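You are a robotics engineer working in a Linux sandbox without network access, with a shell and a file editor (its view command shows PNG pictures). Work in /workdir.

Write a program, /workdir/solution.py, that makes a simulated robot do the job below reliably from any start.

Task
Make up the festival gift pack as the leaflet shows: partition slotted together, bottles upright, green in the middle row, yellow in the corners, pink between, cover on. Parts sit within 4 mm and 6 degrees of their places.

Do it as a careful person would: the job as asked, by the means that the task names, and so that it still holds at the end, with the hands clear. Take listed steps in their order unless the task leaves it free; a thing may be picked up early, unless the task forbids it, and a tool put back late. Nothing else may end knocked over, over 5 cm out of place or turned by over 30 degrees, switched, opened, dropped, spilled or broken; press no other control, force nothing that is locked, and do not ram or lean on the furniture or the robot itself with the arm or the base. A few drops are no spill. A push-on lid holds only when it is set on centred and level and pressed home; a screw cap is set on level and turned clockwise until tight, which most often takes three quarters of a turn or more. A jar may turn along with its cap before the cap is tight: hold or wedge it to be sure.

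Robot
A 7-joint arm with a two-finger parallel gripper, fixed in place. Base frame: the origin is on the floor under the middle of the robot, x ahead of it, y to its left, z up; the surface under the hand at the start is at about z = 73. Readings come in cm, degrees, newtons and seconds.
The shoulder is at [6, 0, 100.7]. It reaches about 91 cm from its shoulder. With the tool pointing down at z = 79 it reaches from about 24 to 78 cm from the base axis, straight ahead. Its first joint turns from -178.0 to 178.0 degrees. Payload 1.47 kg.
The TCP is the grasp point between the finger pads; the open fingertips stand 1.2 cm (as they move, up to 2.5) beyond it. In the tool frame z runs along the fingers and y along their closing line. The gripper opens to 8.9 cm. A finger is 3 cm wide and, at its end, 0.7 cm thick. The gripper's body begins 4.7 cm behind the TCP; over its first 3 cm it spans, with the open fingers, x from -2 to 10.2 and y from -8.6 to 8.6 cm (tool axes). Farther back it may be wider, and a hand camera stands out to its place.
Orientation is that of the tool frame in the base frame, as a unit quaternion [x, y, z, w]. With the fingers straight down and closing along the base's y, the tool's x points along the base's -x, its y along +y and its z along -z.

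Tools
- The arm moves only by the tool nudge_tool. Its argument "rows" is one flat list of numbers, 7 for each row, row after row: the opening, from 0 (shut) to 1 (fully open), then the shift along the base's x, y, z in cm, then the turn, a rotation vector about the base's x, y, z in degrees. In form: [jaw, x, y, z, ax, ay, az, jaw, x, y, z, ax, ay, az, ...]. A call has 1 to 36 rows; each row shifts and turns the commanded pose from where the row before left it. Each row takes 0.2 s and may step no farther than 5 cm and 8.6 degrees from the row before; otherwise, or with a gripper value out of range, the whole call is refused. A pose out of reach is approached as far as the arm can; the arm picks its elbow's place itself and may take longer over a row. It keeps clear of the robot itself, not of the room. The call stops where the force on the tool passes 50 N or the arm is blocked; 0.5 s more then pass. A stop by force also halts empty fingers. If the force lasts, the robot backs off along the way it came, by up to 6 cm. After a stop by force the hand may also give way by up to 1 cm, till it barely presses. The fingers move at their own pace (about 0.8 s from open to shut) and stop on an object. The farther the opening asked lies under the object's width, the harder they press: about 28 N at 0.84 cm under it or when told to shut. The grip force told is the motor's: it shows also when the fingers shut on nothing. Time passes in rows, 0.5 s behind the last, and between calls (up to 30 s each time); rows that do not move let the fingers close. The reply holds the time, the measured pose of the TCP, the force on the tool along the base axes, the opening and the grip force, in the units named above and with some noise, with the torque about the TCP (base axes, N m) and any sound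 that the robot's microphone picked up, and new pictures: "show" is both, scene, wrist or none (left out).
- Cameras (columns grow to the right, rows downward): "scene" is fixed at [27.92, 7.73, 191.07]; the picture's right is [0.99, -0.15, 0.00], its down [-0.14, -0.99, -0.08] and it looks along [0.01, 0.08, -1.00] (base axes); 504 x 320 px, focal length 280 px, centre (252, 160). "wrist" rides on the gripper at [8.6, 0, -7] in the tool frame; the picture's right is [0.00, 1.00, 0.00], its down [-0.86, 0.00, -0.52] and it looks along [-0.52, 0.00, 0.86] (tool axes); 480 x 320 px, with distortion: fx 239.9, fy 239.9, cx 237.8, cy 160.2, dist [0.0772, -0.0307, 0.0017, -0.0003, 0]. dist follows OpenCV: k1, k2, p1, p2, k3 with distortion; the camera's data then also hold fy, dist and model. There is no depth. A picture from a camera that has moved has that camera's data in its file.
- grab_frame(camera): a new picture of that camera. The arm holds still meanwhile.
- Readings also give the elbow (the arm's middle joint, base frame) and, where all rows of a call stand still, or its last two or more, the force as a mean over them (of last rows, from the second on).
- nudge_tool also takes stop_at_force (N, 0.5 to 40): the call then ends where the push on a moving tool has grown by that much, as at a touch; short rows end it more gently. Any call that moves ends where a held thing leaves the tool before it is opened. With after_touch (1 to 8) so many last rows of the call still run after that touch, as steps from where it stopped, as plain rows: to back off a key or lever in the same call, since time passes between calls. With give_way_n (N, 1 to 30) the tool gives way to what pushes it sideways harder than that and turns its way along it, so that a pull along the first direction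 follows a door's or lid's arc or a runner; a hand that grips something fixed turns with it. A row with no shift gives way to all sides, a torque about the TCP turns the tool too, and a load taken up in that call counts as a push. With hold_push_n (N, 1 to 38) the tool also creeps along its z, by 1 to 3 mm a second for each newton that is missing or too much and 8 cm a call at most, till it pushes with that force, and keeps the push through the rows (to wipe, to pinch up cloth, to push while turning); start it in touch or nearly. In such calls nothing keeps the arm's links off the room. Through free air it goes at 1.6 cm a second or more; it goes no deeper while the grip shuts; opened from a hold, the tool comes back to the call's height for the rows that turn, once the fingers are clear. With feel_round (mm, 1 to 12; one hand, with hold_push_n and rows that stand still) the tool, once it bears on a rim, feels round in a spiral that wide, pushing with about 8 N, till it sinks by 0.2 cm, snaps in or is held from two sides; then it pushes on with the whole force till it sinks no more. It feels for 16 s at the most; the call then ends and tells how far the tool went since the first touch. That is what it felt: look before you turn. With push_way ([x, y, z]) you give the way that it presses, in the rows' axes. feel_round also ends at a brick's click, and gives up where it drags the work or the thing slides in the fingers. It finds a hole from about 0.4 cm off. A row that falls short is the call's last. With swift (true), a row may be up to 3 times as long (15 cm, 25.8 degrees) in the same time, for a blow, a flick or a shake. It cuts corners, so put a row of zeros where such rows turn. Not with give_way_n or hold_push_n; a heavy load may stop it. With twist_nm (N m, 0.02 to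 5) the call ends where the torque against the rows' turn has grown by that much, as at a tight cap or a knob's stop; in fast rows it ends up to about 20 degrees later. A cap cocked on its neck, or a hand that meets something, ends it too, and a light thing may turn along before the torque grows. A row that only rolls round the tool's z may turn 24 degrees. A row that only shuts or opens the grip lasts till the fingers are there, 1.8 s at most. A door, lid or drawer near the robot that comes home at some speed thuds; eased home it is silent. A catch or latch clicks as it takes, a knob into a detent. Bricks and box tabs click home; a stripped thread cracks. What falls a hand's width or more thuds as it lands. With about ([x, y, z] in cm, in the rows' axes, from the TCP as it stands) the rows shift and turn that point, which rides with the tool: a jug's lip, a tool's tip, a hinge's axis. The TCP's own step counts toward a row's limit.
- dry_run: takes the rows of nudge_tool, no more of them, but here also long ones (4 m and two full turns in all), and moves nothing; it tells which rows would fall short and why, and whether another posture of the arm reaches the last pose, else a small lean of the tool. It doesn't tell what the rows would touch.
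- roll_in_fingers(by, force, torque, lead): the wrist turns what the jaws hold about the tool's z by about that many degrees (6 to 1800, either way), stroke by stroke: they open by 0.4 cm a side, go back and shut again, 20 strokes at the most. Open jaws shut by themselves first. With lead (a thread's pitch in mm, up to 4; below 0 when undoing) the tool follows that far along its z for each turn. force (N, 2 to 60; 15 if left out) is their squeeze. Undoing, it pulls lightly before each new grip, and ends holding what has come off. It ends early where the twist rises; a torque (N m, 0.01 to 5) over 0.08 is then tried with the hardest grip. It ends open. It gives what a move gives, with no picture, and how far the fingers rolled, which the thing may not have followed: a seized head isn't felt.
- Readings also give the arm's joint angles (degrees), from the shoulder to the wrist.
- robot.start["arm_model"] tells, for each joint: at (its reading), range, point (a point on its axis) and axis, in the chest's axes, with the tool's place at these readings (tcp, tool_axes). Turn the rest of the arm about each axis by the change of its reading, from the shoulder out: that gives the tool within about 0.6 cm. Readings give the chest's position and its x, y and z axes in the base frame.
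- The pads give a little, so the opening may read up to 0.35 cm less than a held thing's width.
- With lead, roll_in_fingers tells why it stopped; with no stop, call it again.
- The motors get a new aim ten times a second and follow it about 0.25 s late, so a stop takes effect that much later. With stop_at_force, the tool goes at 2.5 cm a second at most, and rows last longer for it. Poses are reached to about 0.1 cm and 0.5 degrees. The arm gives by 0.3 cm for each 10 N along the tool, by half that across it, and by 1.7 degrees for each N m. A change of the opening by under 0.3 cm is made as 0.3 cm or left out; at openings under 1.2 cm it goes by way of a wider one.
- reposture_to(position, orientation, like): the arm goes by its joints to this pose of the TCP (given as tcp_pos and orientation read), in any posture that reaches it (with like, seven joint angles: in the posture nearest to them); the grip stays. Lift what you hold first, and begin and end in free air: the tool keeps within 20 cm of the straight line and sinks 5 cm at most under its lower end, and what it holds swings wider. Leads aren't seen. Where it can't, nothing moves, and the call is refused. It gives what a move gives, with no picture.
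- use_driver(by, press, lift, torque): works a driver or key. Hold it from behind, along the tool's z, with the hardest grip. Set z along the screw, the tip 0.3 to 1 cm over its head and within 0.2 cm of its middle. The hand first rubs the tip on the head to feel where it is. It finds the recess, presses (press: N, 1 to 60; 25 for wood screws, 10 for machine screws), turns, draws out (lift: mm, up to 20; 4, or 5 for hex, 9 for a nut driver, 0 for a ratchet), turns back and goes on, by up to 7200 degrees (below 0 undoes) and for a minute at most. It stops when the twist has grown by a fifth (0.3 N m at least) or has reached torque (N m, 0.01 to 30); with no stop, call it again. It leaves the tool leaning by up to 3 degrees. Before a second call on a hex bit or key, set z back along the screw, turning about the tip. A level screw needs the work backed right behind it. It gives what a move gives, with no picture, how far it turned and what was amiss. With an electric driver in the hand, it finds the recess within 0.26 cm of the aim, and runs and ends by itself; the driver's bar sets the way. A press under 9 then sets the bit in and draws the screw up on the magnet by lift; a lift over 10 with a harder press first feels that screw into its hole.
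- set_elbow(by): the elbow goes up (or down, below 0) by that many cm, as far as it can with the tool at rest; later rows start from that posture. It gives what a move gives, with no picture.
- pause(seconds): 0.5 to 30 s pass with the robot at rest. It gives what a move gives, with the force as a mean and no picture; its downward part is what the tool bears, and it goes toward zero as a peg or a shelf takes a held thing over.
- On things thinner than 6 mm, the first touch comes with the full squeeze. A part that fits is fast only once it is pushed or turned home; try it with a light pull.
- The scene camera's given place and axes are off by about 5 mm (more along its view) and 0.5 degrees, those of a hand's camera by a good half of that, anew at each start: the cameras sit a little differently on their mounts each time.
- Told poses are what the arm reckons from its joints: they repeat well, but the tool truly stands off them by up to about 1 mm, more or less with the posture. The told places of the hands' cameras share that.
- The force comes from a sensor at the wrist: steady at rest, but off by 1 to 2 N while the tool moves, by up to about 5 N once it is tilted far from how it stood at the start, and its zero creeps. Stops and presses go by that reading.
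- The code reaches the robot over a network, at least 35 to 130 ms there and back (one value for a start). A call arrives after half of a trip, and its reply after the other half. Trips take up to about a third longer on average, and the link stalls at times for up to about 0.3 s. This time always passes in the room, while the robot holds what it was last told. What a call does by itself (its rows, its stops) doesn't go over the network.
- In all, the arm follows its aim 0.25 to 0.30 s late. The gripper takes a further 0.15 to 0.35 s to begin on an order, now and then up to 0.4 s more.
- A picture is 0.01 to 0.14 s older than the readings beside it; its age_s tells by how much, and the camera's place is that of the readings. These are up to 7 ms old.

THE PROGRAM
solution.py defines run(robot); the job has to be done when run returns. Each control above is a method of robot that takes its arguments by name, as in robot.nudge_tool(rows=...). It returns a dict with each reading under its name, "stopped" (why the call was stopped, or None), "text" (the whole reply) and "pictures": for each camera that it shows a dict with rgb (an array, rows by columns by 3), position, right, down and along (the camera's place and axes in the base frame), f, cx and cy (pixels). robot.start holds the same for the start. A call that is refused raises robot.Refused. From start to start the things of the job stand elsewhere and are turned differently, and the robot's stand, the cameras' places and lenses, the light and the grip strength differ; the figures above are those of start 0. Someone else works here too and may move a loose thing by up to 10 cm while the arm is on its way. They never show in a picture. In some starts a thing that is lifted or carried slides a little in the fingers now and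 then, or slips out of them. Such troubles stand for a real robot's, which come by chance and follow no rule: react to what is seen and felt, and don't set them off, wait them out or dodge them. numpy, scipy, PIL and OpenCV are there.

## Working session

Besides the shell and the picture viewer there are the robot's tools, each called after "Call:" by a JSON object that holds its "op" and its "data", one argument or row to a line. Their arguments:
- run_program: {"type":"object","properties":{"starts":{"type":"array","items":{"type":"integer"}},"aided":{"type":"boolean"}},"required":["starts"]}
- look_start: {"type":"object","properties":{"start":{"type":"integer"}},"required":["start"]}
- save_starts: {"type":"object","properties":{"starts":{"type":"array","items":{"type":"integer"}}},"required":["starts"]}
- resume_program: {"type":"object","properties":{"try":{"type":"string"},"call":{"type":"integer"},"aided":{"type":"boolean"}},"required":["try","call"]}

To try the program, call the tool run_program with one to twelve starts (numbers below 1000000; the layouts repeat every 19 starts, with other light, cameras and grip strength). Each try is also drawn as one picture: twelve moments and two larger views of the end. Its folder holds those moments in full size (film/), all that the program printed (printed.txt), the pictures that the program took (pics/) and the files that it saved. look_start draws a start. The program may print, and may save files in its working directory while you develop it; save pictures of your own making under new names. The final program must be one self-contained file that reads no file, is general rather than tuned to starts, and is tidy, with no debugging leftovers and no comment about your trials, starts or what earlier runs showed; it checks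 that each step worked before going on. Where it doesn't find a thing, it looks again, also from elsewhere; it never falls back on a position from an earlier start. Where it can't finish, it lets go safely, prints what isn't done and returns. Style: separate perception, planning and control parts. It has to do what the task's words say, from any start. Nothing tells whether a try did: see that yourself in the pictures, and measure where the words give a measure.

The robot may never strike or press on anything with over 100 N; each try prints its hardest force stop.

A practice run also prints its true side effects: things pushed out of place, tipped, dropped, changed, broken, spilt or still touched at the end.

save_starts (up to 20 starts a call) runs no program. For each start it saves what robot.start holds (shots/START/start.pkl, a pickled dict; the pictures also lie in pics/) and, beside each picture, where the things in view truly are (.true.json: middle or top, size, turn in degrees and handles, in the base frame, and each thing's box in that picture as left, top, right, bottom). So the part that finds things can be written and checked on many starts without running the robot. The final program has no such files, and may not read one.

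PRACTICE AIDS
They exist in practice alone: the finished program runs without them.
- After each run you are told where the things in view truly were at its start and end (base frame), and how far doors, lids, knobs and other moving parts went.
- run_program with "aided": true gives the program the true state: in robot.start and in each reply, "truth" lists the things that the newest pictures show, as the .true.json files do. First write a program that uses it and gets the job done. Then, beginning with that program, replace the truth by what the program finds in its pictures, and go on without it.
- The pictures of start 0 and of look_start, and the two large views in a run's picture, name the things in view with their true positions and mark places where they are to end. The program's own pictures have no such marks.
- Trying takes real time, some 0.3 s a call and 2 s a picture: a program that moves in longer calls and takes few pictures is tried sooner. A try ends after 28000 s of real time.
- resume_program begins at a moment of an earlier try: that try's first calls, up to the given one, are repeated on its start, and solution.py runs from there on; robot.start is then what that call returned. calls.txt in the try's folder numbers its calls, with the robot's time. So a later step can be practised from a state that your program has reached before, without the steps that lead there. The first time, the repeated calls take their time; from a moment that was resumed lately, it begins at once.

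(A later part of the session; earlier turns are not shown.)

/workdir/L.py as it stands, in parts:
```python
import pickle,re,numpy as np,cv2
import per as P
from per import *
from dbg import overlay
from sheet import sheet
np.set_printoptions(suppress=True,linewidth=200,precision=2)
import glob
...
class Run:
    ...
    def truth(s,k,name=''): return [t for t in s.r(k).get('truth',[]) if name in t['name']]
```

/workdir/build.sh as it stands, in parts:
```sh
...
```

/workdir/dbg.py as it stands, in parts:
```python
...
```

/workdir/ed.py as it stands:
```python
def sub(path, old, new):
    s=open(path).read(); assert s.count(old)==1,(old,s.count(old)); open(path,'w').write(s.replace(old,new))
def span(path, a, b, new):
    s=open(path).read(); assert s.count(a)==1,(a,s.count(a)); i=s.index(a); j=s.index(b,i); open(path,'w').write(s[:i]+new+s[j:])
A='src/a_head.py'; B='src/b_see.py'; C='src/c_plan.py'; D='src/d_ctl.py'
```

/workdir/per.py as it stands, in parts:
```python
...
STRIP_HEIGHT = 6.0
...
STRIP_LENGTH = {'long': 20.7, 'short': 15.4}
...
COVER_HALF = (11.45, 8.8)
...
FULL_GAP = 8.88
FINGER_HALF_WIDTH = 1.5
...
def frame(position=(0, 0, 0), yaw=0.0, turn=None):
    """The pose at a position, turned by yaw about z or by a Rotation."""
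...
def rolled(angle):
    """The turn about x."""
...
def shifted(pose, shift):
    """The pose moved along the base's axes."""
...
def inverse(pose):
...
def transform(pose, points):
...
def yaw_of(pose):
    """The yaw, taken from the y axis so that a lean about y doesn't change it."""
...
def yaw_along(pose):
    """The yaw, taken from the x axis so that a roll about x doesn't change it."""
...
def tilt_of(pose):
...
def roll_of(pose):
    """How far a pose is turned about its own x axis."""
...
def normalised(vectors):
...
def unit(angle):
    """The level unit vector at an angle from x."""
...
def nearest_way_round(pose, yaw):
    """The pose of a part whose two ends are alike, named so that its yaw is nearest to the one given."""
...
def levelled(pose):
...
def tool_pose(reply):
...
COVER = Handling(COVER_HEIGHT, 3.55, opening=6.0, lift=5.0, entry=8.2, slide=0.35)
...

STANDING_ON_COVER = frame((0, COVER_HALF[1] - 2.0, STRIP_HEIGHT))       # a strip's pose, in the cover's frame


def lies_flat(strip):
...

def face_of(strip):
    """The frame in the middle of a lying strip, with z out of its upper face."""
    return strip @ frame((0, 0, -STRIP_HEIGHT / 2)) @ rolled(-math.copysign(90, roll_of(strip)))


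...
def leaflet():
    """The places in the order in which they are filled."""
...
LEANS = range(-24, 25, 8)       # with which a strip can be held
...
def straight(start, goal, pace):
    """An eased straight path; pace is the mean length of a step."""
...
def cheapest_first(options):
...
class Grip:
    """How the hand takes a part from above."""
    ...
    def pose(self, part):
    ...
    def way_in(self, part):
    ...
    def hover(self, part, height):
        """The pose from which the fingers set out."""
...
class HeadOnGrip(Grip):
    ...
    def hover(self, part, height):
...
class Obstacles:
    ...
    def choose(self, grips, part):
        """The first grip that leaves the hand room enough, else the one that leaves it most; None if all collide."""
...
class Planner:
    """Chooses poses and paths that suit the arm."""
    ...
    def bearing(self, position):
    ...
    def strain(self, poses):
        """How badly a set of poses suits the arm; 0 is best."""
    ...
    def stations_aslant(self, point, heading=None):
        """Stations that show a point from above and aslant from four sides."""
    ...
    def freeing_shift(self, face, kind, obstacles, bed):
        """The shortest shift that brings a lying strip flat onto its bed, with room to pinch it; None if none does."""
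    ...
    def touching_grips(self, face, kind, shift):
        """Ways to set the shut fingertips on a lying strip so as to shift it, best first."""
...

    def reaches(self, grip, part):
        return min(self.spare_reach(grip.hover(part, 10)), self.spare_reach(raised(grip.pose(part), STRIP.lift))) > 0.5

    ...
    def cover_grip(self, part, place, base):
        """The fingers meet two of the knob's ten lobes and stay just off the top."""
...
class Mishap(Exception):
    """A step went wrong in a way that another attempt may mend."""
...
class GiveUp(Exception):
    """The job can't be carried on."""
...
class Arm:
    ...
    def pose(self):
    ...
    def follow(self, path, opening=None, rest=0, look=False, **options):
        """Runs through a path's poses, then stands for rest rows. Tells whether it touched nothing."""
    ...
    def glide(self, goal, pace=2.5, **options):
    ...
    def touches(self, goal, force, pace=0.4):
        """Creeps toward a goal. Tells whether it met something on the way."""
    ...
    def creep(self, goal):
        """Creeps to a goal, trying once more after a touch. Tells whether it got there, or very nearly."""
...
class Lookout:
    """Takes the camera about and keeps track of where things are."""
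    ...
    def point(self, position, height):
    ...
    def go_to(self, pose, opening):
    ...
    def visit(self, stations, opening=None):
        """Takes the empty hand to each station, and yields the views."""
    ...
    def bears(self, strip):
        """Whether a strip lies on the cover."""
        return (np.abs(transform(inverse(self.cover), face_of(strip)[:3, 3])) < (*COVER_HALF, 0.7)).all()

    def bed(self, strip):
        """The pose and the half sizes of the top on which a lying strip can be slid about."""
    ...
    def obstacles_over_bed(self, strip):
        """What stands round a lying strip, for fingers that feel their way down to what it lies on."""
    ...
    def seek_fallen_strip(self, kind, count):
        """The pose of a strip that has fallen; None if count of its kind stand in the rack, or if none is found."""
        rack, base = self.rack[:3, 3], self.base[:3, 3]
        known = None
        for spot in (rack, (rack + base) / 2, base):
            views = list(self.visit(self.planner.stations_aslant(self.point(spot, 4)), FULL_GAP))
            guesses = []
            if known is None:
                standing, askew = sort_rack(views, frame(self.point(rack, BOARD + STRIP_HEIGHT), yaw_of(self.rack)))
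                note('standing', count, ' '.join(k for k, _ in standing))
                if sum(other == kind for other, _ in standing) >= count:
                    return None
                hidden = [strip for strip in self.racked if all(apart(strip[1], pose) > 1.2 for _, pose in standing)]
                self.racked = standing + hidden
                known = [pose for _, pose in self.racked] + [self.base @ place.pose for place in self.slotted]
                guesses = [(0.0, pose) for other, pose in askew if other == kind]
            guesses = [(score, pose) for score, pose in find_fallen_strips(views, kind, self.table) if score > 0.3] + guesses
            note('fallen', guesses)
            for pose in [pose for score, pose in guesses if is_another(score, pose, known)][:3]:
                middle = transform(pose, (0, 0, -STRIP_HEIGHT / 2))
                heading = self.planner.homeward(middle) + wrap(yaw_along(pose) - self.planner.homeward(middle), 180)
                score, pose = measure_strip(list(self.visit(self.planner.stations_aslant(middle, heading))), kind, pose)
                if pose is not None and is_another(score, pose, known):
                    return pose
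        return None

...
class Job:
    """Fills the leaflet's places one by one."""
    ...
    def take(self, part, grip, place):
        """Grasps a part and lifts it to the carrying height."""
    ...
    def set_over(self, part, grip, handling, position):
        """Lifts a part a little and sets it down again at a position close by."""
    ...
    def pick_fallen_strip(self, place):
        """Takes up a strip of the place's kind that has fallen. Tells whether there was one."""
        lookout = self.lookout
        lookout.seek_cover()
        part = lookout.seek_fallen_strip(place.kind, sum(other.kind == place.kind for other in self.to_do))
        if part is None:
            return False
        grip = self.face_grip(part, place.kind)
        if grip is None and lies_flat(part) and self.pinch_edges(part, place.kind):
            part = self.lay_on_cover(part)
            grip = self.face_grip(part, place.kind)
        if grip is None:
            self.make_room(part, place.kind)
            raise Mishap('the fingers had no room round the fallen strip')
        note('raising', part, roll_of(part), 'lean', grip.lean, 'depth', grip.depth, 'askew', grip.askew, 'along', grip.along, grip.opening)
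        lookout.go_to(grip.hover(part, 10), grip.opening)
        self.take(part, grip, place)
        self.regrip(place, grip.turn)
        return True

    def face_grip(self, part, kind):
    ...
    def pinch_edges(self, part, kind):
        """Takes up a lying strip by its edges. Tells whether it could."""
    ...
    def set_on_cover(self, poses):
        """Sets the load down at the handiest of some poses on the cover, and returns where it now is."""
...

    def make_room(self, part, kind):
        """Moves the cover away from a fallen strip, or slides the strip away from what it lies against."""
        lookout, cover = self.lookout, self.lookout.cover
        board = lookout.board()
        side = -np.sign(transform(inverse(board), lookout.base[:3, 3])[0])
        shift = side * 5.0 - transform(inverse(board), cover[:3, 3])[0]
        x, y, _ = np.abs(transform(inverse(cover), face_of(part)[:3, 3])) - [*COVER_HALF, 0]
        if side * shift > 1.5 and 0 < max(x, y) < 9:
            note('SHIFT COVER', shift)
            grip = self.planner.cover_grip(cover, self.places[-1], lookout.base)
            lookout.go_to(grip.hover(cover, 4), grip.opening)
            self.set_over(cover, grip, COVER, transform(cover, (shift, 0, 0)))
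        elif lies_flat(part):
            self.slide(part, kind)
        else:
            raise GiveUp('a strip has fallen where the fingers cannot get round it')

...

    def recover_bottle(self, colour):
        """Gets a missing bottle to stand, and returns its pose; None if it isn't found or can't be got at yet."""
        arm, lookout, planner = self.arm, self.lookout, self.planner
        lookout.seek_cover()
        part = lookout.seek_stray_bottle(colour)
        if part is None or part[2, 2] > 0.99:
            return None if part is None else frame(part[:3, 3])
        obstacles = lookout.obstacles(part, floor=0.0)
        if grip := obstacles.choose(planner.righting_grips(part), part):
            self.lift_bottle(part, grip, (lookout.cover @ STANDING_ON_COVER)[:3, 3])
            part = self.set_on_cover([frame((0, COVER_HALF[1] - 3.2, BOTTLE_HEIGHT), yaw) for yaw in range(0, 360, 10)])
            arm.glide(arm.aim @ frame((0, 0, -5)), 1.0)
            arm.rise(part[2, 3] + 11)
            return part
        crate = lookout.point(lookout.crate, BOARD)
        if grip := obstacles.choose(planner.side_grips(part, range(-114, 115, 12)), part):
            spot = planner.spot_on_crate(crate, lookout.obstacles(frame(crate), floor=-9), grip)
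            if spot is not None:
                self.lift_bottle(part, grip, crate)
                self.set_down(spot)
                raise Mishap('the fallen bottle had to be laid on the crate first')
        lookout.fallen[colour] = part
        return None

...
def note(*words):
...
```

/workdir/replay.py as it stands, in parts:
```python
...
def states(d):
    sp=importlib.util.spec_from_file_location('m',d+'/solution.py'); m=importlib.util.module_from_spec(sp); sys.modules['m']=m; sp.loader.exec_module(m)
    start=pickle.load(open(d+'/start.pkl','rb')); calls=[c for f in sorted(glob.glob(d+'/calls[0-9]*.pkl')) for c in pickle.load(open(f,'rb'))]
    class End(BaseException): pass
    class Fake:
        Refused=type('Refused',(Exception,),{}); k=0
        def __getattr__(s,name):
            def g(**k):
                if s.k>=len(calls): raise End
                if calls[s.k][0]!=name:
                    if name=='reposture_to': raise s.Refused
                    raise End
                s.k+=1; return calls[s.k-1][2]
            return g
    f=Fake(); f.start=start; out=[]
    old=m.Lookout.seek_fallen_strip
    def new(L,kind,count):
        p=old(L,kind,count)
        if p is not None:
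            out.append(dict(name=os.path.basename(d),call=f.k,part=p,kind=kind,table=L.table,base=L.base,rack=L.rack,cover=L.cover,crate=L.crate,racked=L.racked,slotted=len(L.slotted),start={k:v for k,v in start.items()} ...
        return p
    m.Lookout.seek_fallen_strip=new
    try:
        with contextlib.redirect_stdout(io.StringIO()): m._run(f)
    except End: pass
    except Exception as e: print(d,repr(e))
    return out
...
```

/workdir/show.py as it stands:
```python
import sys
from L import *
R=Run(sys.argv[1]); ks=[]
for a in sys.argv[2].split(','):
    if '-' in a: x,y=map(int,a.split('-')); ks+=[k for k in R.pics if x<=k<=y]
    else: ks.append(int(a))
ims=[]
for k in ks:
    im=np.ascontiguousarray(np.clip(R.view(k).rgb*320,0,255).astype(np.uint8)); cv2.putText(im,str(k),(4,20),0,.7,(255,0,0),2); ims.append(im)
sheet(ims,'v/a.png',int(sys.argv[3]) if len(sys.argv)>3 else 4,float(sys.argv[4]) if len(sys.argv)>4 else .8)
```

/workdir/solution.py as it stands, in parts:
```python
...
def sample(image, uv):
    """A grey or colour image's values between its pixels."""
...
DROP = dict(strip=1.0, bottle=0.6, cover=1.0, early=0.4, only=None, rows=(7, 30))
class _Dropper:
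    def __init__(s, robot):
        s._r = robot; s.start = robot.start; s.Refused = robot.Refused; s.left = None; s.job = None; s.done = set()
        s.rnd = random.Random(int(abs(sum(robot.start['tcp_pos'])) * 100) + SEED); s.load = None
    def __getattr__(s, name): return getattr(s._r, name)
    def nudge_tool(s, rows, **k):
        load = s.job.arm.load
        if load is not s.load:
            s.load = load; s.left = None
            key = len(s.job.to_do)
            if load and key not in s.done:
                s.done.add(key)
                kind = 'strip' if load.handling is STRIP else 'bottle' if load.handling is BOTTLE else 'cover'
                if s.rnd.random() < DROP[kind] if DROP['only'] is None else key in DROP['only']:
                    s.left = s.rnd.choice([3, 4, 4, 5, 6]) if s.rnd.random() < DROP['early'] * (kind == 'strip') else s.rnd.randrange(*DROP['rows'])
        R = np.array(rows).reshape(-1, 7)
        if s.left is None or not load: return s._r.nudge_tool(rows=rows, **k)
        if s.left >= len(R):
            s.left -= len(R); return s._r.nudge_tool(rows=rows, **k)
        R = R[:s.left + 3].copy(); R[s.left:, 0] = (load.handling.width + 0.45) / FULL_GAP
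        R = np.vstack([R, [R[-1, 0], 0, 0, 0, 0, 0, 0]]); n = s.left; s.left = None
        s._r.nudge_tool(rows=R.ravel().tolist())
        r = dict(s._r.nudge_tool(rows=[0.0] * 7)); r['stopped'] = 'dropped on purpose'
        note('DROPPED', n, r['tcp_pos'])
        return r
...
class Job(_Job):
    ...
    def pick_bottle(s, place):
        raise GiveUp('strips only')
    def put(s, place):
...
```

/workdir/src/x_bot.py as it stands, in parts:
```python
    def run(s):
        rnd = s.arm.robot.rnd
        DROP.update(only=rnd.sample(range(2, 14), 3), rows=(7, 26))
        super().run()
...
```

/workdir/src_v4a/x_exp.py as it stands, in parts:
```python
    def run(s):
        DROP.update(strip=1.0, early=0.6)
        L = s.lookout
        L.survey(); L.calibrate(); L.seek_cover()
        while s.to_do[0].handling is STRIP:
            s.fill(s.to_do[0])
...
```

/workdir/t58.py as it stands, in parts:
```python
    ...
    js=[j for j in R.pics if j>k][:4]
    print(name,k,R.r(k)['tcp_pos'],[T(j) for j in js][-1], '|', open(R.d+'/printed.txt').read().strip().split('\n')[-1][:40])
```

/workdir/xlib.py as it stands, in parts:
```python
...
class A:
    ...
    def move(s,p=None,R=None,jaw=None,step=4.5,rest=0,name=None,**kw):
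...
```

```bash
cd /workdir && for s in 3 1 14 12 0; do echo "=== $s"; grep -E 'DROPPED|^#[0-9]+ cover|measured|edge|raising|laid|MISHAP|REFUS|thud|SLIDE|SHIFT|^   #' runs/045_start$s/log.txt | sed -E 's/ +/ /g; s/np.float64//g; s/ sup .*//; s/ \[\[.*yaw.*yaw.*//' | cut -c1-170 | head -22; done
```

```text
=== 3
#21 cover [[14.78 80.27 83.07] yaw -38.7 tilt 0.0
#33 DROPPED <[ 6.91 77.14 90.33] yaw 138.4 tilt 5.0>
#33 MISHAP dropped on purpose
#44 cover [[14.8 80.24 83.03] yaw -38.7 tilt 0.0
#57 measured 0.29 4.48 [ 6.94 71.94 78.6 ] <[ 7.07 72.14 81.59] yaw 138.4 tilt 4.5> [[ 7.12 72.19 81.56] yaw 138.5 tilt 4.5
#57 raising <[ 7.17 72.15 81.56] yaw 138.5 tilt 4.5> 4.48 lean 24 depth 0.75 askew 0.00 along 0.00 0.95
#66 laid [ 0.02 0.12 -0.2 ] 0.23 (72.70 43.70 2.60 68.80 23.50 59.80 -77.30)
 #116 t=271.5 [5.69, 63.98, 93.81] gap 2.99 stop= ['heard: thud']
#116 DROPPED <[ 5.54 78.92 92.93] yaw 142.6 tilt 11.4>
#116 MISHAP dropped on purpose
#127 cover [[14.8 80.26 83.03] yaw -38.7 tilt 0.0
#140 measured 0.73 -28.59 [ 4.77 64.1 77.58] <[ 5.32 65.46 80.19] yaw -39.0 tilt 29.4> [[ 5.34 65.46 80.03] yaw -38.6 tilt 29.5
#140 raising <[ 5.34 65.46 80.03] yaw -38.6 tilt 29.5> -28.66 lean 24 depth 1.15 askew 18.66 along 6.80 1.54
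#149 laid [ 0.05 0.11 -0.52] 0.34 (68.90 42.20 4.80 72.40 22.60 59.10 -79.90)
#176 DROPPED <[ 8.8 77.96 92.98] yaw 132.1 tilt 7.9>
#176 MISHAP dropped on purpose
#187 cover [[14.99 81.71 83.02] yaw -37.1 tilt 0.0
#200 measured 0.83 -53.05 [ 9.92 63.88 77.94] <[12.34 64.44 79.63] yaw -36.0 tilt 55.9> [[12.27 64.36 79.71] yaw -36.4 tilt 55.8
#200 raising <[12.27 64.36 79.71] yaw -36.4 tilt 55.8> -53.04 lean 24 depth 0.75 askew 3.04 along 1.36 1.02
#209 laid [ 0.03 0.01 -0.22] 0.06 (78.70 48.50 -10.70 60.70 33.80 67.10 -83.10)
=== 1
#21 cover [[13.82 79.1 82.8 ] yaw -43.5 tilt 0.0
#33 DROPPED <[ 5.28 79.78 90.77] yaw 132.2 tilt 10.7>
#33 MISHAP dropped on purpose
#43 cover [[13.81 79.08 82.83] yaw -43.5 tilt 0.0
#56 measured 0.55 39.18 [ 7.04 68.36 77.59] <[ 8.37 69.7 79.92] yaw 136.1 tilt 39.2> [[ 8.3 69.62 79.86] yaw 136.5 tilt 39.2
#56 raising <[ 8.3 69.62 79.86] yaw 136.5 tilt 39.2> 39.17 lean 24 depth 1.70 askew -39.17 along -9.45 2.83
#65 MISHAP there is nothing to set the part on
#80 cover [[14.51 82.23 82.75] yaw -38.3 tilt 0.0
#93 measured 0.33 6.45 [ 7.98 69.58 77.67] <[ 8.36 69.68 80.65] yaw 136.6 tilt 7.5> [[ 8.4 69.74 80.55] yaw 136.9 tilt 8.3
#93 raising <[ 8.4 69.74 80.55] yaw 136.9 tilt 8.3> 6.44 lean 24 depth 1.70 askew 0.00 along -9.45 0.95
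#102 laid [ 0.13 0.02 -0.1 ] 0.39 (69.00 44.40 2.30 69.30 24.70 60.50 -82.60)
#152 DROPPED <[ 5.13 82.22 89.96] yaw 122.4 tilt 6.7>
#152 MISHAP dropped on purpose
#162 cover [[14.59 82.42 82.78] yaw -37.9 tilt 0.0
#175 measured 0.77 141.45 [ 8.41 68.52 77.77] <[10.09 69.48 75.47] yaw -37.0 tilt 40.0> [[10.16 69.49 75.23] yaw -37.0 tilt 40.0
#175 SHIFT COVER 3.24
#184 MISHAP the fingers had no room round the fallen strip
#194 cover [[11.97 84.93 83.02] yaw -38.0 tilt 0.0
#207 measured 0.77 140.82 [ 8.38 68.54 77.73] <[10.08 69.51 75.45] yaw -36.6 tilt 40.7> [[10.15 69.52 75.27] yaw -37.0 tilt 40.4
=== 14
#21 cover [[16.05 77.56 82.94] yaw -47.9 tilt 0.0
#33 DROPPED <[ 7.47 75.04 90.35] yaw 121.1 tilt 7.9>
#33 MISHAP dropped on purpose
#43 cover [[16.05 77.56 82.94] yaw -47.9 tilt 0.0
#56 measured 0.50 -35.34 [ 6.69 69.01 77.46] <[ 7.97 70.19 79.9 ] yaw -48.0 tilt 35.3> [[ 7.97 70.19 79.97] yaw -47.9 tilt 35.3
#56 SHIFT COVER 5.02
#65 MISHAP the fingers had no room round the fallen strip
#75 cover [[12.69 81.31 82.95] yaw -48.3 tilt 0.0
#88 measured 0.50 -35.62 [ 6.73 69.05 77.44] <[ 8.03 70.22 79.88] yaw -47.8 tilt 35.6> [[ 8.02 70.21 79.97] yaw -47.7 tilt 35.6
=== 12
#21 cover [[21.08 74.48 82.94] yaw -49.8 tilt 0.0
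#33 DROPPED <[13.4 70.74 91.69] yaw 120.2 tilt 5.6>
#33 MISHAP dropped on purpose
#43 cover [[21.08 74.49 82.94] yaw -49.8 tilt 0.0
#56 measured 0.55 -30.21 [12.86 66.17 78.08] <[14. 67.15 80.67] yaw -49.9 tilt 30.2> [[13.84 67.01 80.56] yaw -49.8 tilt 30.2
#56 SHIFT COVER 4.83
#65 MISHAP the fingers had no room round the fallen strip
#75 cover [[17.95 78.18 82.97] yaw -49.8 tilt 0.0
#88 measured 0.55 30.48 [12.85 66.19 78.17] <[14. 67.19 80.75] yaw 130.1 tilt 30.5> [[13.82 67.05 80.58] yaw 130.2 tilt 30.5
#88 raising <[13.87 66.99 80.58] yaw 130.2 tilt 30.5> 30.48 lean 24 depth 1.15 askew -10.48 along -9.45 1.28
#97 laid [ 0.03 0.06 -0.27] 0.18 (72.50 34.30 0.40 85.90 27.00 49.80 -73.00)
#120 MISHAP no long strip stands free in the rack
#131 cover [[17.89 78.31 82.97] yaw -49.4 tilt 0.0
#158 measured 0.25 -90.84 [19.67 60.4 73.66] <[21.62 58.12 73.61] yaw 76.9 tilt 89.2> [[21.67 58.07 73.99] yaw 35.6 tilt 89.2
#165 measured 0.23 -88.65 [19.66 60.36 73.44] <[21.62 58.09 73.51] yaw 175.3 tilt 88.6> [[21.67 58.04 73.9 ] yaw -148.7 tilt 88.6
#174 MISHAP no long strip stands free in the rack
#185 cover [[17.92 78.31 82.97] yaw -49.4 tilt 0.0
#212 measured 0.24 -90.47 [19.69 60.42 73.55] <[21.64 58.14 73.52] yaw 110.2 tilt 89.5> [[21.7 58.08 73.91] yaw 75.9 tilt 89.5
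#221 MISHAP no long strip stands free in the rack
#232 cover [[17.91 78.29 82.99] yaw -49.5 tilt 0.0
#259 measured 0.24 -81.94 [19.62 60.22 73.08] <[21.6 58. 73.5] yaw -155.0 tilt 81.9> [[21.62 58.02 73.98] yaw -138.7 tilt 81.9
#268 MISHAP no long strip stands free in the rack
=== 0
#21 cover [[16.25 65.36 82.89] yaw -37.8 tilt 0.0
#33 DROPPED <[ 6.67 63.67 92.31] yaw 157.1 tilt 4.9>
#33 MISHAP dropped on purpose
#55 cover [[16.31 65.35 82.98] yaw -37.9 tilt 0.0
#68 measured 0.54 92.50 [ 6.33 66.07 82.69] <[ 8.33 68.3 82.56] yaw -35.5 tilt 87.5> [[ 8.31 68.27 82.85] yaw -35.1 tilt 87.5
#73 edge touch {'hold_push_n': 4.0} 0 0.00 -2.50 2.50 [0.07 0.07 0.33] [-0.3 0.4 3.38]
#74 edges 6.00 [-1.01 0.01 4.75] [0.12 0.01 0.04]
#80 laid [ 0.03 -0.03 -0.44] 0.26 (105.10 29.60 -27.80 100.80 16.50 53.90 108.00)
#81 raising <[12.72 54.21 83.13] yaw -66.7 tilt 90.0> 90.00 lean 0 depth 1.70 askew -30.00 along 0.00 1.93
#90 laid [ 0.02 0.11 -0.2 ] 0.30 (80.00 29.00 5.50 89.60 -3.40 60.90 -55.80)
#140 DROPPED <[13.92 60.42 90.38] yaw 152.4 tilt 4.2>
#140 MISHAP dropped on purpose
#150 cover [[16.42 65.58 82.89] yaw -38.5 tilt 0.0
#163 measured 0.73 -63.90 [15.08 62.42 84.08] <[16.35 64.8 85.4 ] yaw -26.8 tilt 63.9> [[16.3 64.69 85.57] yaw -26.3 tilt 63.9
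#163 SLIDE None None
```

```bash
cd /workdir && python - <<'E'
from L import *
R=Run('045_start1')
for k in range(57,72):
    n,a,r=R.calls[k-1]
    print(k,n,len(a.get('rows',[]))//7,{x:y for x,y in a.items() if x not in('rows','position','orientation','like')},r['tcp_pos'],round(tilt_of(tool_pose(r))),round(yaw_of(tool_pose(r))),r['finger_gap'],r['wrist_force'],(r['stopped'] or '')[:50],r['time_s'])
E
python show.py 045_start1 52-56 3 0.9; ls runs/045_start1/film
```

```text
57 nudge_tool 4 {} [14.92, 60.82, 98.1] 52 -44 8.88 [-0.1, 0.3, 0.1]  148.2
58 reposture_to 0 {} [15.13, 61.66, 98.02] 24 -43 8.88 [-0.1, 0.3, 0.1]  149.8
59 nudge_tool 5 {} [15.14, 61.63, 90.44] 24 -43 2.88 [-0.1, 0.4, 0.0]  151.4
60 nudge_tool 25 {'stop_at_force': 5.0} [15.15, 61.64, 80.43] 24 -43 2.88 [0.1, 0.3, 0.2]  157.1
61 nudge_tool 6 {} [15.11, 61.68, 80.38] 24 -43 0.32 [0.1, 0.4, -0.1]  159.6
62 nudge_tool 12 {} [15.13, 61.66, 94.63] 24 -43 0.32 [0.2, 0.4, -0.4]  162.7
63 nudge_tool 5 {} [16.73, 67.0, 94.33] 24 -43 0.32 [0.1, 0.3, -0.3]  164.3
64 nudge_tool 9 {'stop_at_force': 4.0} [16.7, 66.97, 90.75] 24 -43 0.32 [0.1, 0.4, -0.2]  166.8
65 nudge_tool 12 {'stop_at_force': 4.0} [16.7, 67.03, 87.81] 24 -43 0.32 [0.2, 0.3, 0.0]  169.8
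66 nudge_tool 5 {} [16.68, 66.95, 94.62] 24 -43 0.32 [0.0, 0.3, -0.3]  171.5
67 nudge_tool 3 {} [15.13, 61.66, 94.64] 24 -43 0.32 [0.1, 0.5, -0.3]  172.8
68 nudge_tool 5 {} [15.11, 61.64, 87.95] 24 -43 0.32 [-0.2, 0.2, 0.0]  174.4
69 nudge_tool 20 {'stop_at_force': 4.0} [15.17, 61.67, 80.12] 24 -43 0.32 [0.4, 0.3, 0.8]  179.1
70 nudge_tool 4 {} [15.16, 61.67, 80.11] 24 -43 0.99 [0.1, 0.4, 0.2]  180.5
71 nudge_tool 9 {} [15.12, 61.64, 98.13] 24 -43 0.99 [0.0, 0.4, 0.1]  183.1
00_0s.png
01_22s.png
02_49s.png
03_78s.png
04_103s.png
05_140s.png
06_167s.png
07_211s.png
08_272s.png
09_344s.png
10_428s.png
11_520s.png
```

View /workdir/v/a.png

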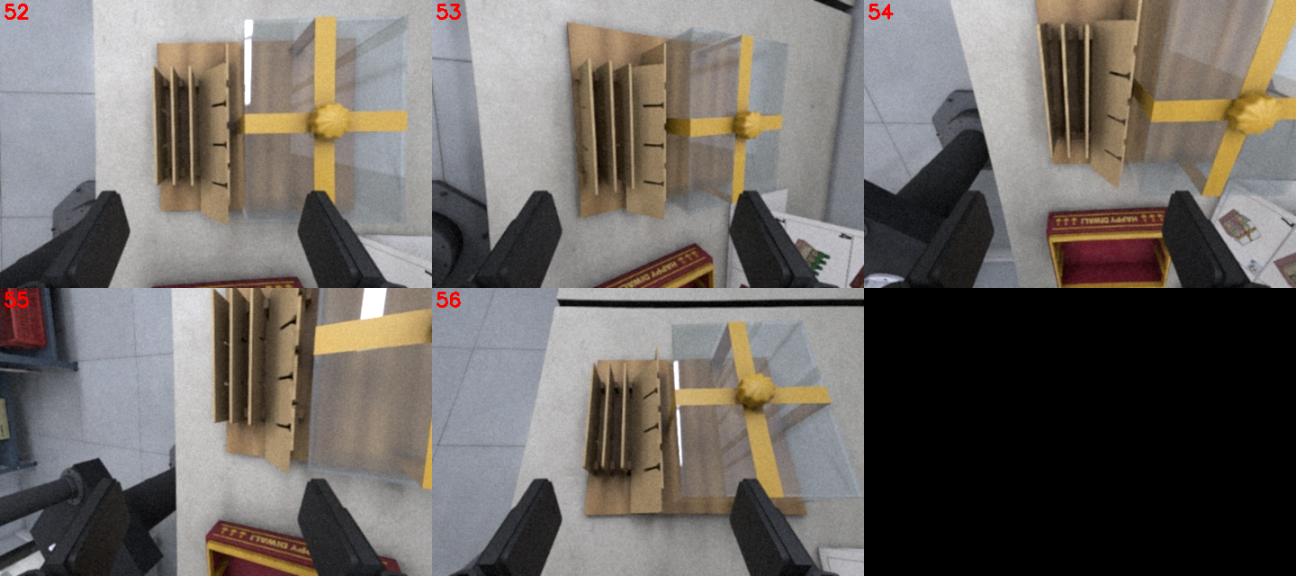

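```bash
cd /workdir && python - <<'E'
from L import *
R=Run('045_start1')
for k in (52,56,79,80,82,85,162,194):
    print(k,[(t['name'][:14],t['centre'],t['yaw'],t.get('tilt')) for t in R.truth(k) if 'cover' in t['name'] or 'partition' in t['name']])
import cv2
ims=[cv2.imread(f'runs/045_start1/film/{n}') for n in ('05_140s.png','06_167s.png')]
print(ims[0].shape)
cv2.imwrite('v/a.png',np.hstack(ims))
E
```

```text
52 [('gift pack cove', [13.9, 79.0, 79.5], -44.0, 0), ('long partition', [7.0, 68.1, 77.5], -44.0, 37), ('long partition', [6.5, 71.2, 76.8], -44.0, 2), ('short partitio', [0.1, 64.5, 76.8], -44.0, 0), ('short partitio', [1.7, 66.2, 76.8], -44.0, 0), ('short partitio', [3.4, 67.8, 76.8], -44.0, 0)]
56 [('gift pack cove', [13.9, 79.0, 79.5], -44.0, 0), ('long partition', [7.0, 68.1, 77.5], -44.0, 37), ('long partition', [6.5, 71.2, 76.8], -44.0, 2), ('short partitio', [0.1, 64.5, 76.8], -44.0, 0), ('short partitio', [1.7, 66.2, 76.8], -44.0, 0), ('short partitio', [3.4, 67.8, 76.8], -44.0, 0)]
79 [('gift pack cove', [14.6, 82.2, 79.5], -38.0, 0), ('long partition', [7.9, 69.4, 77.7], -44.0, 13), ('long partition', [7.5, 73.0, 76.8], -39.0, 0), ('short partitio', [1.7, 65.8, 76.8], -39.0, 0), ('short partitio', [3.2, 67.6, 76.8], -39.0, 0), ('short partitio', [4.7, 69.3, 76.8], -39.0, 0)]
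80 [('gift pack cove', [14.6, 82.2, 79.5], -38.0, 0), ('long partition', [7.9, 69.4, 77.7], -44.0, 13), ('long partition', [7.5, 73.0, 76.8], -39.0, 0), ('short partitio', [1.7, 65.8, 76.8], -39.0, 0), ('short partitio', [3.2, 67.6, 76.8], -39.0, 0), ('short partitio', [4.7, 69.3, 76.8], -39.0, 0)]
82 [('gift pack cove', [14.6, 82.2, 79.5], -38.0, 0), ('long partition', [7.9, 69.4, 77.7], -44.0, 13), ('long partition', [7.5, 73.0, 76.8], -39.0, 0), ('short partitio', [1.7, 65.8, 76.8], -39.0, 0), ('short partitio', [3.2, 67.6, 76.8], -39.0, 0), ('short partitio', [4.7, 69.3, 76.8], -39.0, 0)]
85 [('gift pack cove', [14.6, 82.2, 79.5], -38.0, 0), ('long partition', [7.9, 69.4, 77.7], -44.0, 13), ('long partition', [7.5, 73.0, 76.8], -39.0, 0), ('short partitio', [1.7, 65.8, 76.8], -39.0, 0), ('short partitio', [3.2, 67.6, 76.8], -39.0, 0), ('short partitio', [4.7, 69.3, 76.8], -39.0, 0)]
162 [('gift pack cove', [14.7, 82.3, 79.5], -38.0, 0), ('long partition', [28.5, 50.1, 76.8], -130.0, 0), ('long partition', [32.6, 46.8, 76.8], -130.0, 0), ('short partitio', [8.6, 68.5, 77.7], -46.0, 141), ('short partitio', [3.5, 67.8, 76.8], -38.0, 0), ('short partitio', [4.8, 69.4, 76.8], -38.0, 4)]
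194 [('gift pack cove', [12.1, 84.7, 79.5], -38.0, 3), ('long partition', [28.5, 50.1, 76.8], -130.0, 0), ('long partition', [32.6, 46.8, 76.8], -130.0, 0), ('short partitio', [8.6, 68.5, 77.7], -46.0, 141), ('short partitio', [3.5, 67.8, 76.8], -38.0, 0), ('short partitio', [4.8, 69.4, 76.8], -38.0, 4)]
(400, 640, 3)
```

View /workdir/v/a.png

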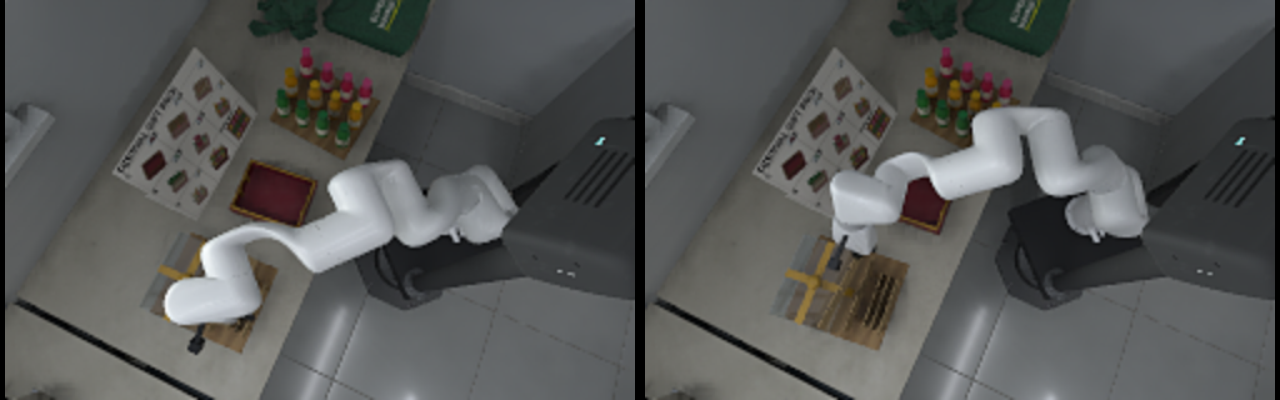

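```bash
cd /workdir && python - <<'E'
import glob,re,os,collections
B=collections.OrderedDict()
for d in sorted(glob.glob('runs/0*')):
    b=d[5:8]
    if int(b)<25 or not os.path.exists(d+'/log.txt'): continue
    src=open(d+'/solution.py').read()
    kind='exp' if 'early=0.6' in src else 'cov' if 'strips only' in src else 'bot' if 'rnd.sample(range(2, 14)' in src else 'drop' if '_Dropper' in src else 'nat'
    pr=open(d+'/printed.txt').read(); log=open(d+'/log.txt').read()
    n=len(re.findall(r'strip: (the part slipped|dropped|the arm was stopped: dropped)',pr))
    fail=re.search(r'Stopped: (.*strip.*)',pr)
    e=B.setdefault((b,kind),[0,0,[]]); e[0]+=1; e[1]+=n
    if fail and 'only' not in fail[1]:
        m=[l for l in log.split('\n') if ' measured ' in l]
        e[2].append((d[9:], fail[1][:22], re.sub(r' +',' ',m[-1])[:52] if m else None))
for k,v in B.items():
    print(k,v[0],'runs',v[1],'strip drops',len(v[2]),'fail')
    for f in v[2]: print('     ',f)
E
```

```text
('025', 'exp') 12 runs 38 strip drops 7 fail
      ('start0', 'the long strip could n', '#372 measured 0.62 31.71 [14.88 47.94 77.23] <[16.3 ')
      ('start1', 'a strip has fallen whe', '#102 measured 0.47 -19.61 [ 7.08 71.99 78. ] <[ 7.75')
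      ('start11', 'a strip has fallen whe', '#202 measured 0.73 86.54 [27.38 41.89 73.68] <[27.33')
      ('start12', 'a strip has fallen whe', '#105 measured 0.73 -99.83 [28.45 60.34 73.59] <[29.8')
      ('start4', 'a strip has fallen whe', '#141 measured 0.84 -89.27 [14.6 60.32 82.83] <[12.4 ')
      ('start6', 'a strip has fallen whe', '#107 measured 0.66 -84.93 [26.8 51.8 72.86] <[24.46 ')
      ('start7', 'the long strip could n', '#368 measured 0.67 -86.22 [22.71 54.67 82.76] <[25.7')
('026', 'exp') 8 runs 25 strip drops 4 fail
      ('start11', 'the short strip could ', '#344 measured 0.79 127.96 [ 7.29 43.73 74.79] <[ 5.6')
      ('start3', 'a strip has fallen whe', '#51 measured 0.53 27.33 [ 7.57 71.01 77.89] <[ 8.43 ')
      ('start6', 'a strip has fallen whe', '#155 measured 0.70 87.32 [23.84 49.43 72.98] <[26.09')
      ('start7', 'the short strip could ', '#412 measured 0.65 -86.54 [ 6.18 53.79 72.92] <[ 3.5')
('027', 'exp') 7 runs 22 strip drops 3 fail
      ('start1', 'a strip has fallen whe', '#225 measured 0.68 -94.19 [-3.65 59.82 72.94] <[-5.7')
      ('start11', 'the short strip could ', '#442 measured 0.80 126.64 [ 7.29 44.08 74.77] <[ 5.6')
      ('start3', 'the long strip could n', '#308 measured 0.20 -5.96 [ 8.04 71.78 77.14] <[ 8.04')
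('028', 'exp') 4 runs 10 strip drops 3 fail
      ('start11', 'the long strip could n', '#127 measured 0.53 36.79 [16.84 47.82 77.73] <[18.13')
      ('start12', 'the long strip could n', '#318 measured 0.55 81.21 [43.9 66.41 72.78] <[45.55 ')
      ('start6', 'a strip has fallen whe', '#182 measured 0.74 -86.45 [23.76 49.14 72.98] <[25.9')
('030', 'exp') 6 runs 21 strip drops 5 fail
      ('start11', 'a strip has fallen whe', '#270 measured 0.89 -91.11 [30.59 43.62 76.86] <[33.1')
      ('start12', 'a strip has fallen whe', '#138 measured 0.75 -98.25 [27.57 59.39 73.58] <[28.8')
      ('start4', 'a strip has fallen whe', '#58 measured 0.84 -105.38 [29.73 40.68 76.91] <[32.5')
      ('start6', 'a strip has fallen whe', '#260 measured 0.78 -79.91 [21.55 48.52 73.44] <[18.9')
      ('start7', 'the short strip could ', '#449 MISHAP the arm was stopped: stopped in row 6: t')
('032', 'exp') 5 runs 21 strip drops 3 fail
      ('start12', 'the long strip could n', '#439 measured 0.79 96.94 [25.39 59.5 73.76] <[26.76 ')
      ('start4', 'a strip has fallen whe', '#462 measured 0.85 -65.02 [11.89 65.11 84. ] <[13.9 ')
      ('start6', 'a strip has fallen whe', '#181 measured 0.47 135.49 [ 2.23 56.34 77.38] <[ 3.7')
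('033', 'nat') 12 runs 2 strip drops 0 fail
('039', 'drop') 12 runs 5 strip drops 0 fail
('040', 'nat') 8 runs 0 strip drops 0 fail
('041', 'bot') 6 runs 1 strip drops 0 fail
('042', 'bot') 8 runs 1 strip drops 0 fail
('043', 'bot') 4 runs 1 strip drops 0 fail
('044', 'bot') 6 runs 4 strip drops 1 fail
      ('start3', 'a strip has fallen whe', '#99 measured 0.65 -94.75 [19.06 71.22 82.92] <[20.04')
('045', 'cov') 6 runs 12 strip drops 4 fail
      ('start0', 'a strip has fallen whe', '#163 measured 0.73 -63.90 [15.08 62.42 84.08] <[16.3')
      ('start1', 'a strip has fallen whe', '#207 measured 0.77 140.82 [ 8.38 68.54 77.73] <[10.0')
      ('start12', 'the long strip could n', '#548 measured 0.24 -86.47 [19.62 60.31 73.33] <[21.5')
      ('start14', 'a strip has fallen whe', '#88 measured 0.50 -35.62 [ 6.73 69.05 77.44] <[ 8.03')
```

```bash
cd /workdir && cat > e_tmp.py <<'E'
from ed import *
sub(C,'''def face_of(strip):''','''def upended(strip):
    """The frame in the middle of a strip's lower edge, as if that were its top."""
    return strip @ frame((0, 0, -STRIP_HEIGHT)) @ rolled(180)


def face_of(strip):''')
sub(C,'''STANDING_ON_COVER = frame((0, COVER_HALF[1] - 2.0, STRIP_HEIGHT))       # a strip's pose, in the cover's frame
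''','''# A strip's poses in the frame of the cover, whose y axis points toward the robot.
STANDING_ON_COVER = frame((0, COVER_HALF[1] - 2.0, STRIP_HEIGHT))
LEANING_ON_COVER = frame((0, COVER_HALF[1] - 5.0, 0.1)) @ rolled(-35) @ frame((0, 0, STRIP_HEIGHT))
''')
sub(C,'''    def reaches(self, grip, part):''','''    def pushing_grips(self, part, kind, length):
        """Ways to set the shut fingers behind a leaning strip and push it a length along its x, best first."""
        options, roll = [], roll_of(part)
        behind = -math.copysign(STRIP_LENGTH[kind] / 2 + FINGER_HALF_WIDTH, length)
        for turn, lean, down in itertools.product((0, 180), LEANS, np.arange(0.5, STRIP_HEIGHT, 0.5)):
            depth, aside, _ = down * unit(roll)
            start, middle, end = (Grip(turn, lean, depth + 1.0, 0.0, behind + share * length, aside, -roll) for share in (-0.5, 0.3, 1))
            options.append((0.1 * abs(lean) + 0.5 * abs(down - 3) + self.strain([start.pose(part), end.pose(part)]),
                            replace(end, lead_in=(start, middle))))
        return (grip for grip in cheapest_first(options) if self.reaches(grip, part))

    def reaches(self, grip, part):''')
sub(D,"< (*COVER_HALF, 0.7)).all()","< (*COVER_HALF, 1.8)).all()")
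sub(D,'''        for spot in (rack, (rack + base) / 2, base):
            views = list(self.visit(self.planner.stations_aslant(self.point(spot, 4)), FULL_GAP))''','''        for spot, height in ((rack, 4), ((rack + base) / 2, 4), (base, 4), (self.cover[:3, 3], 10)):
            views = list(self.visit(self.planner.stations_aslant(self.point(spot, height)), FULL_GAP))''')
sub(D,'''            self.make_room(part, place.kind)
            raise Mishap('the fingers had no room round the fallen strip')
''','''            if any(move(part, place) for move in (self.tip_onto_cover, self.push_endwise, self.shift_cover, self.slide)):
                raise Mishap('the fingers could not take the fallen strip as it lay')
            raise GiveUp('a strip has fallen where the fingers cannot get round it')
''')
span(D,'    def make_room(self, part, kind):','    def recover_bottle','''    def tip_onto_cover(self, part, place):
        """Takes a strip that is upside down and lets it tip over on the cover. Tells whether it could."""
        grip = self.face_grip(upended(part), place.kind)
        if grip is None or lies_flat(part) and self.lookout.bears(part):
            return False
        note('TIP', grip)
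        self.lookout.go_to(grip.hover(upended(part), 10), grip.opening)
        self.take(upended(part), grip, place)
        self.set_on_cover([LEANING_ON_COVER, LEANING_ON_COVER @ frame(yaw=180)])
        self.arm.glide(self.arm.aim @ frame((0, 0, -4)), 0.5, opening=3.0)
        return True

    def push_endwise(self, part, place):
        """Pushes a leaning strip along till its far end stands free. Tells whether it could."""
        top = min(part, upended(part), key=tilt_of) if False else part if abs(roll_of(part)) < 90 else upended(part)
        for length in (3.5, -3.5, 5.5, -5.5) if abs(roll_of(top)) < 70 else ():
            push = self.lookout.obstacles(part).choose(self.planner.pushing_grips(top, place.kind, length), top)
            if push and self.face_grip(shifted(top, length * unit(yaw_along(top))), place.kind):
                note('PUSH', length, push)
                self.lookout.go_to(push.hover(top, 10), push.opening)
                return self.arm.creep(push.way_in(top)[0]) and (self.arm.creep(push.pose(top)) or True)
        return False

    def shift_cover(self, part, place):
        """Moves the cover along its board, away from a fallen strip. Tells whether there was room to."""
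        lookout, cover = self.lookout, self.lookout.cover
        board = lookout.board()
        side = -np.sign(transform(inverse(board), lookout.base[:3, 3])[0])
        shift = side * 5.0 - transform(inverse(board), cover[:3, 3])[0]
        x, y, _ = np.abs(transform(inverse(cover), face_of(part)[:3, 3])) - [*COVER_HALF, 0]
        if side * shift < 1.5 or not 0 < max(x, y) < 9:
            return False
        note('SHIFT COVER', shift)
        grip = self.planner.cover_grip(cover, self.places[-1], lookout.base)
        lookout.go_to(grip.hover(cover, 4), grip.opening)
        self.set_over(cover, grip, COVER, transform(cover, (shift, 0, 0)))
        return True

    def slide(self, part, place):
        """Draws a lying strip along under the shut fingertips. Tells whether there was room to."""
        arm, lookout = self.arm, self.lookout
        face, obstacles = levelled(face_of(part)), lookout.obstacles_over_bed(part)
        shift = self.planner.freeing_shift(face, place.kind, obstacles, lookout.bed(part)) if lies_flat(part) else None
        grip = None if shift is None else obstacles.choose(self.planner.touching_grips(face, place.kind, shift), face)
        note('SLIDE', shift, grip)
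        if grip is None:
            return False
        lookout.go_to(grip.hover(face, 5), grip.opening)
        if arm.touches(grip.hover(face, -1.5), 3.0, 0.25):
            arm.follow([arm.aim] * 3 + straight(arm.aim, shifted(arm.aim, shift), 0.25), hold_push_n=4.0)
        return True

''')
sub(D,"top = min(part, upended(part), key=tilt_of) if False else part if","top = part if")
sub(D,'''                return self.arm.creep(push.way_in(top)[0]) and (self.arm.creep(push.pose(top)) or True)
''','''                if self.arm.creep(push.way_in(top)[0]):
                    self.arm.touches(push.pose(top), 4.0)
                    self.arm.glide(shifted(self.arm.aim, -0.3 * length * unit(yaw_along(top))), 0.5)
                    return True
''')
E
python e_tmp.py && ./build.sh && cat > t83.py <<'E'
"""offline: which recovery would be chosen for the strip last measured in a run"""
from L import *
import sys,time
class Fake:
    def __getattr__(s,n): raise StopIteration(n)
def setup(name,k=None):
    R=Run(name)
    J=Job.__new__(Job); J.planner=pl=Planner(R.start,R.cam)
    arm=Fake(); arm.camera=R.cam; arm.planner=pl; J.arm=arm
    J.places=leaflet(); J.lookout=lo=Lookout(arm,J.places)
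    ms=[l for l in R.log if ' measured ' in l and (k is None or l.startswith(f'#{k} '))]
    l=ms[-1]; k=int(l.split()[0][1:])
    tr={}
    for kk in R.pics:
        if kk<=k:
            for t in R.truth(kk): tr[t['name']]=t
    b=tr['gift pack base']; lo.base=frame(np.add(b['centre'],[0,0,3]),b['yaw']); lo.table=lo.base[2,3]-6
    c=tr['gift pack cover']; lo.cover=frame([*c['centre'][:2],lo.table+9.8],c['yaw'])
    lo.cover=nearest_way_round(lo.cover, pl.bearing(lo.cover[:3,3])+90)
    s0=[t for t in R.truth(R.pics[0])+R.truth(R.pics[1])+R.truth(R.pics[2]) if 'strip' in t['name']]
    U={tuple(t['centre']):t for t in s0}; lo.rack=frame(np.mean(list(U),0)+[0,0,3],s0[0]['yaw'])
    mid,top=[np.array(x.split(),float) for x in re.findall(r'\[([^\[\]]*?)\]',l)[:2]]
    strips={}
    for kk in R.pics:
        if k-14<=kk<=k:
            for t in R.truth(kk,'strip'): strips[tuple(np.round(t['centre']))]=t
    me=min(strips.values(),key=lambda t:np.linalg.norm(mid-t['centre'])); kind=me['name'].split()[0]
    lo.racked=[(t['name'].split()[0],frame(np.add(t['centre'],[0,0,3]),t['yaw'])) for t in strips.values() if t is not me and np.linalg.norm(mid-t['centre'])>0.6]
    z=normalised(top-mid); x=unit(me['yaw']); x=normalised(x-z*(x@z))
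    part=frame(top,turn=Rotation.from_matrix(np.column_stack([x,np.cross(z,x),z])))
    return J,part,[p for p in J.places if p.kind==kind][0],me
if __name__=='__main__':
  for a in sys.argv[1:]:
    name,_,k=a.partition(':')
    J,part,place,me=setup(name,int(k) if k else None); t=time.time()
    def goto(*a): raise StopIteration('go')
    J.lookout.go_to=goto
    out=['face' if J.face_grip(part,place.kind) else '-']
    for nm,f in (('pinch',lambda p,pl: lies_flat(p) and J.pinch_edges(p,pl.kind)),('tip',J.tip_onto_cover),('push',J.push_endwise),('cover',J.shift_cover),('slide',J.slide)):
        try: f(part,place); out.append('-')
        except StopIteration: out.append(nm)
    print(a,place.kind,'roll',round(roll_of(part)),me['centre'],out,round(time.time()-t,1))
E
python t83.py 045_start0 045_start1:175 045_start14:56 045_start12:56 044_start3 032_start4 032_start6 032_start12 030_start11 030_start12 030_start4 030_start6 028_start11 028_start6 027_start1 027_start11 026_start3 026_start6 025_start0 025_start1 025_start4 025_start7
```

```text
045_start0 short roll -64 [15.1, 62.4, 84.2] ['-', 'pinch', '-', '-', '-', 'slide'] 4.4
045_start1:175 short roll -140 [8.6, 68.5, 77.7] ['-', '-', 'tip', 'push', 'cover', '-'] 0.3
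045_start14:56 long roll -36 [6.8, 69.0, 77.5] ['-', '-', '-', '-', 'cover', '-'] 4.7
045_start12:56 long roll -30 [12.9, 66.1, 78.0] ['-', '-', '-', '-', 'cover', '-'] 2.2
044_start3 long roll -95 [19.0, 71.2, 82.9] ['-', 'pinch', '-', '-', '-', 'slide'] 0.6
032_start4 short roll -65 [11.8, 65.1, 84.2] ['-', 'pinch', '-', '-', '-', 'slide'] 4.2
032_start6 short roll -136 [4.3, 54.6, 77.5] ['-', '-', 'tip', 'push', '-', '-'] 3.7
032_start12 long roll -97 [25.5, 59.5, 73.8] ['-', 'pinch', '-', '-', 'cover', 'slide'] 1.6
030_start11 short roll -91 [30.6, 43.7, 77.0] ['-', 'pinch', 'tip', '-', '-', 'slide'] 1.5
030_start12 long roll -98 [27.7, 59.4, 73.7] ['-', 'pinch', '-', '-', '-', 'slide'] 1.5
030_start4 long roll -105 [29.8, 40.7, 77.0] ['-', 'pinch', 'tip', '-', '-', 'slide'] 0.5
030_start6 long roll 80 [21.5, 48.5, 73.6] ['-', 'pinch', '-', '-', '-', 'slide'] 2.1
028_start11 long roll -37 [16.7, 47.6, 77.5] ['face', '-', '-', 'push', '-', '-'] 0.4
028_start6 long roll -87 [23.8, 49.1, 73.1] ['-', 'pinch', '-', '-', '-', 'slide'] 1.8
027_start1 short roll 94 [-3.5, 59.8, 73.1] ['-', 'pinch', '-', '-', '-', 'slide'] 1.4
027_start11 short roll 127 [7.3, 44.0, 74.8] ['-', 'pinch', '-', '-', '-', 'slide'] 2.7
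026_start3 long roll -27 [7.5, 71.0, 78.0] ['-', '-', '-', '-', 'cover', '-'] 1.9
026_start6 long roll -87 [23.8, 49.4, 73.1] ['-', 'pinch', '-', '-', 'cover', 'slide'] 2.5
025_start0 long roll -32 [14.8, 47.8, 77.2] ['face', '-', '-', '-', 'cover', '-'] 0.4
025_start1 long roll -20 [7.1, 71.9, 78.0] ['-', '-', '-', '-', 'cover', '-'] 2.3
025_start4 long roll -89 [14.6, 60.4, 82.9] ['-', 'pinch', '-', '-', '-', 'slide'] 1.3
025_start7 long roll -86 [22.8, 54.6, 82.9] ['face', 'pinch', 'tip', '-', 'cover', '-'] 0.3
```

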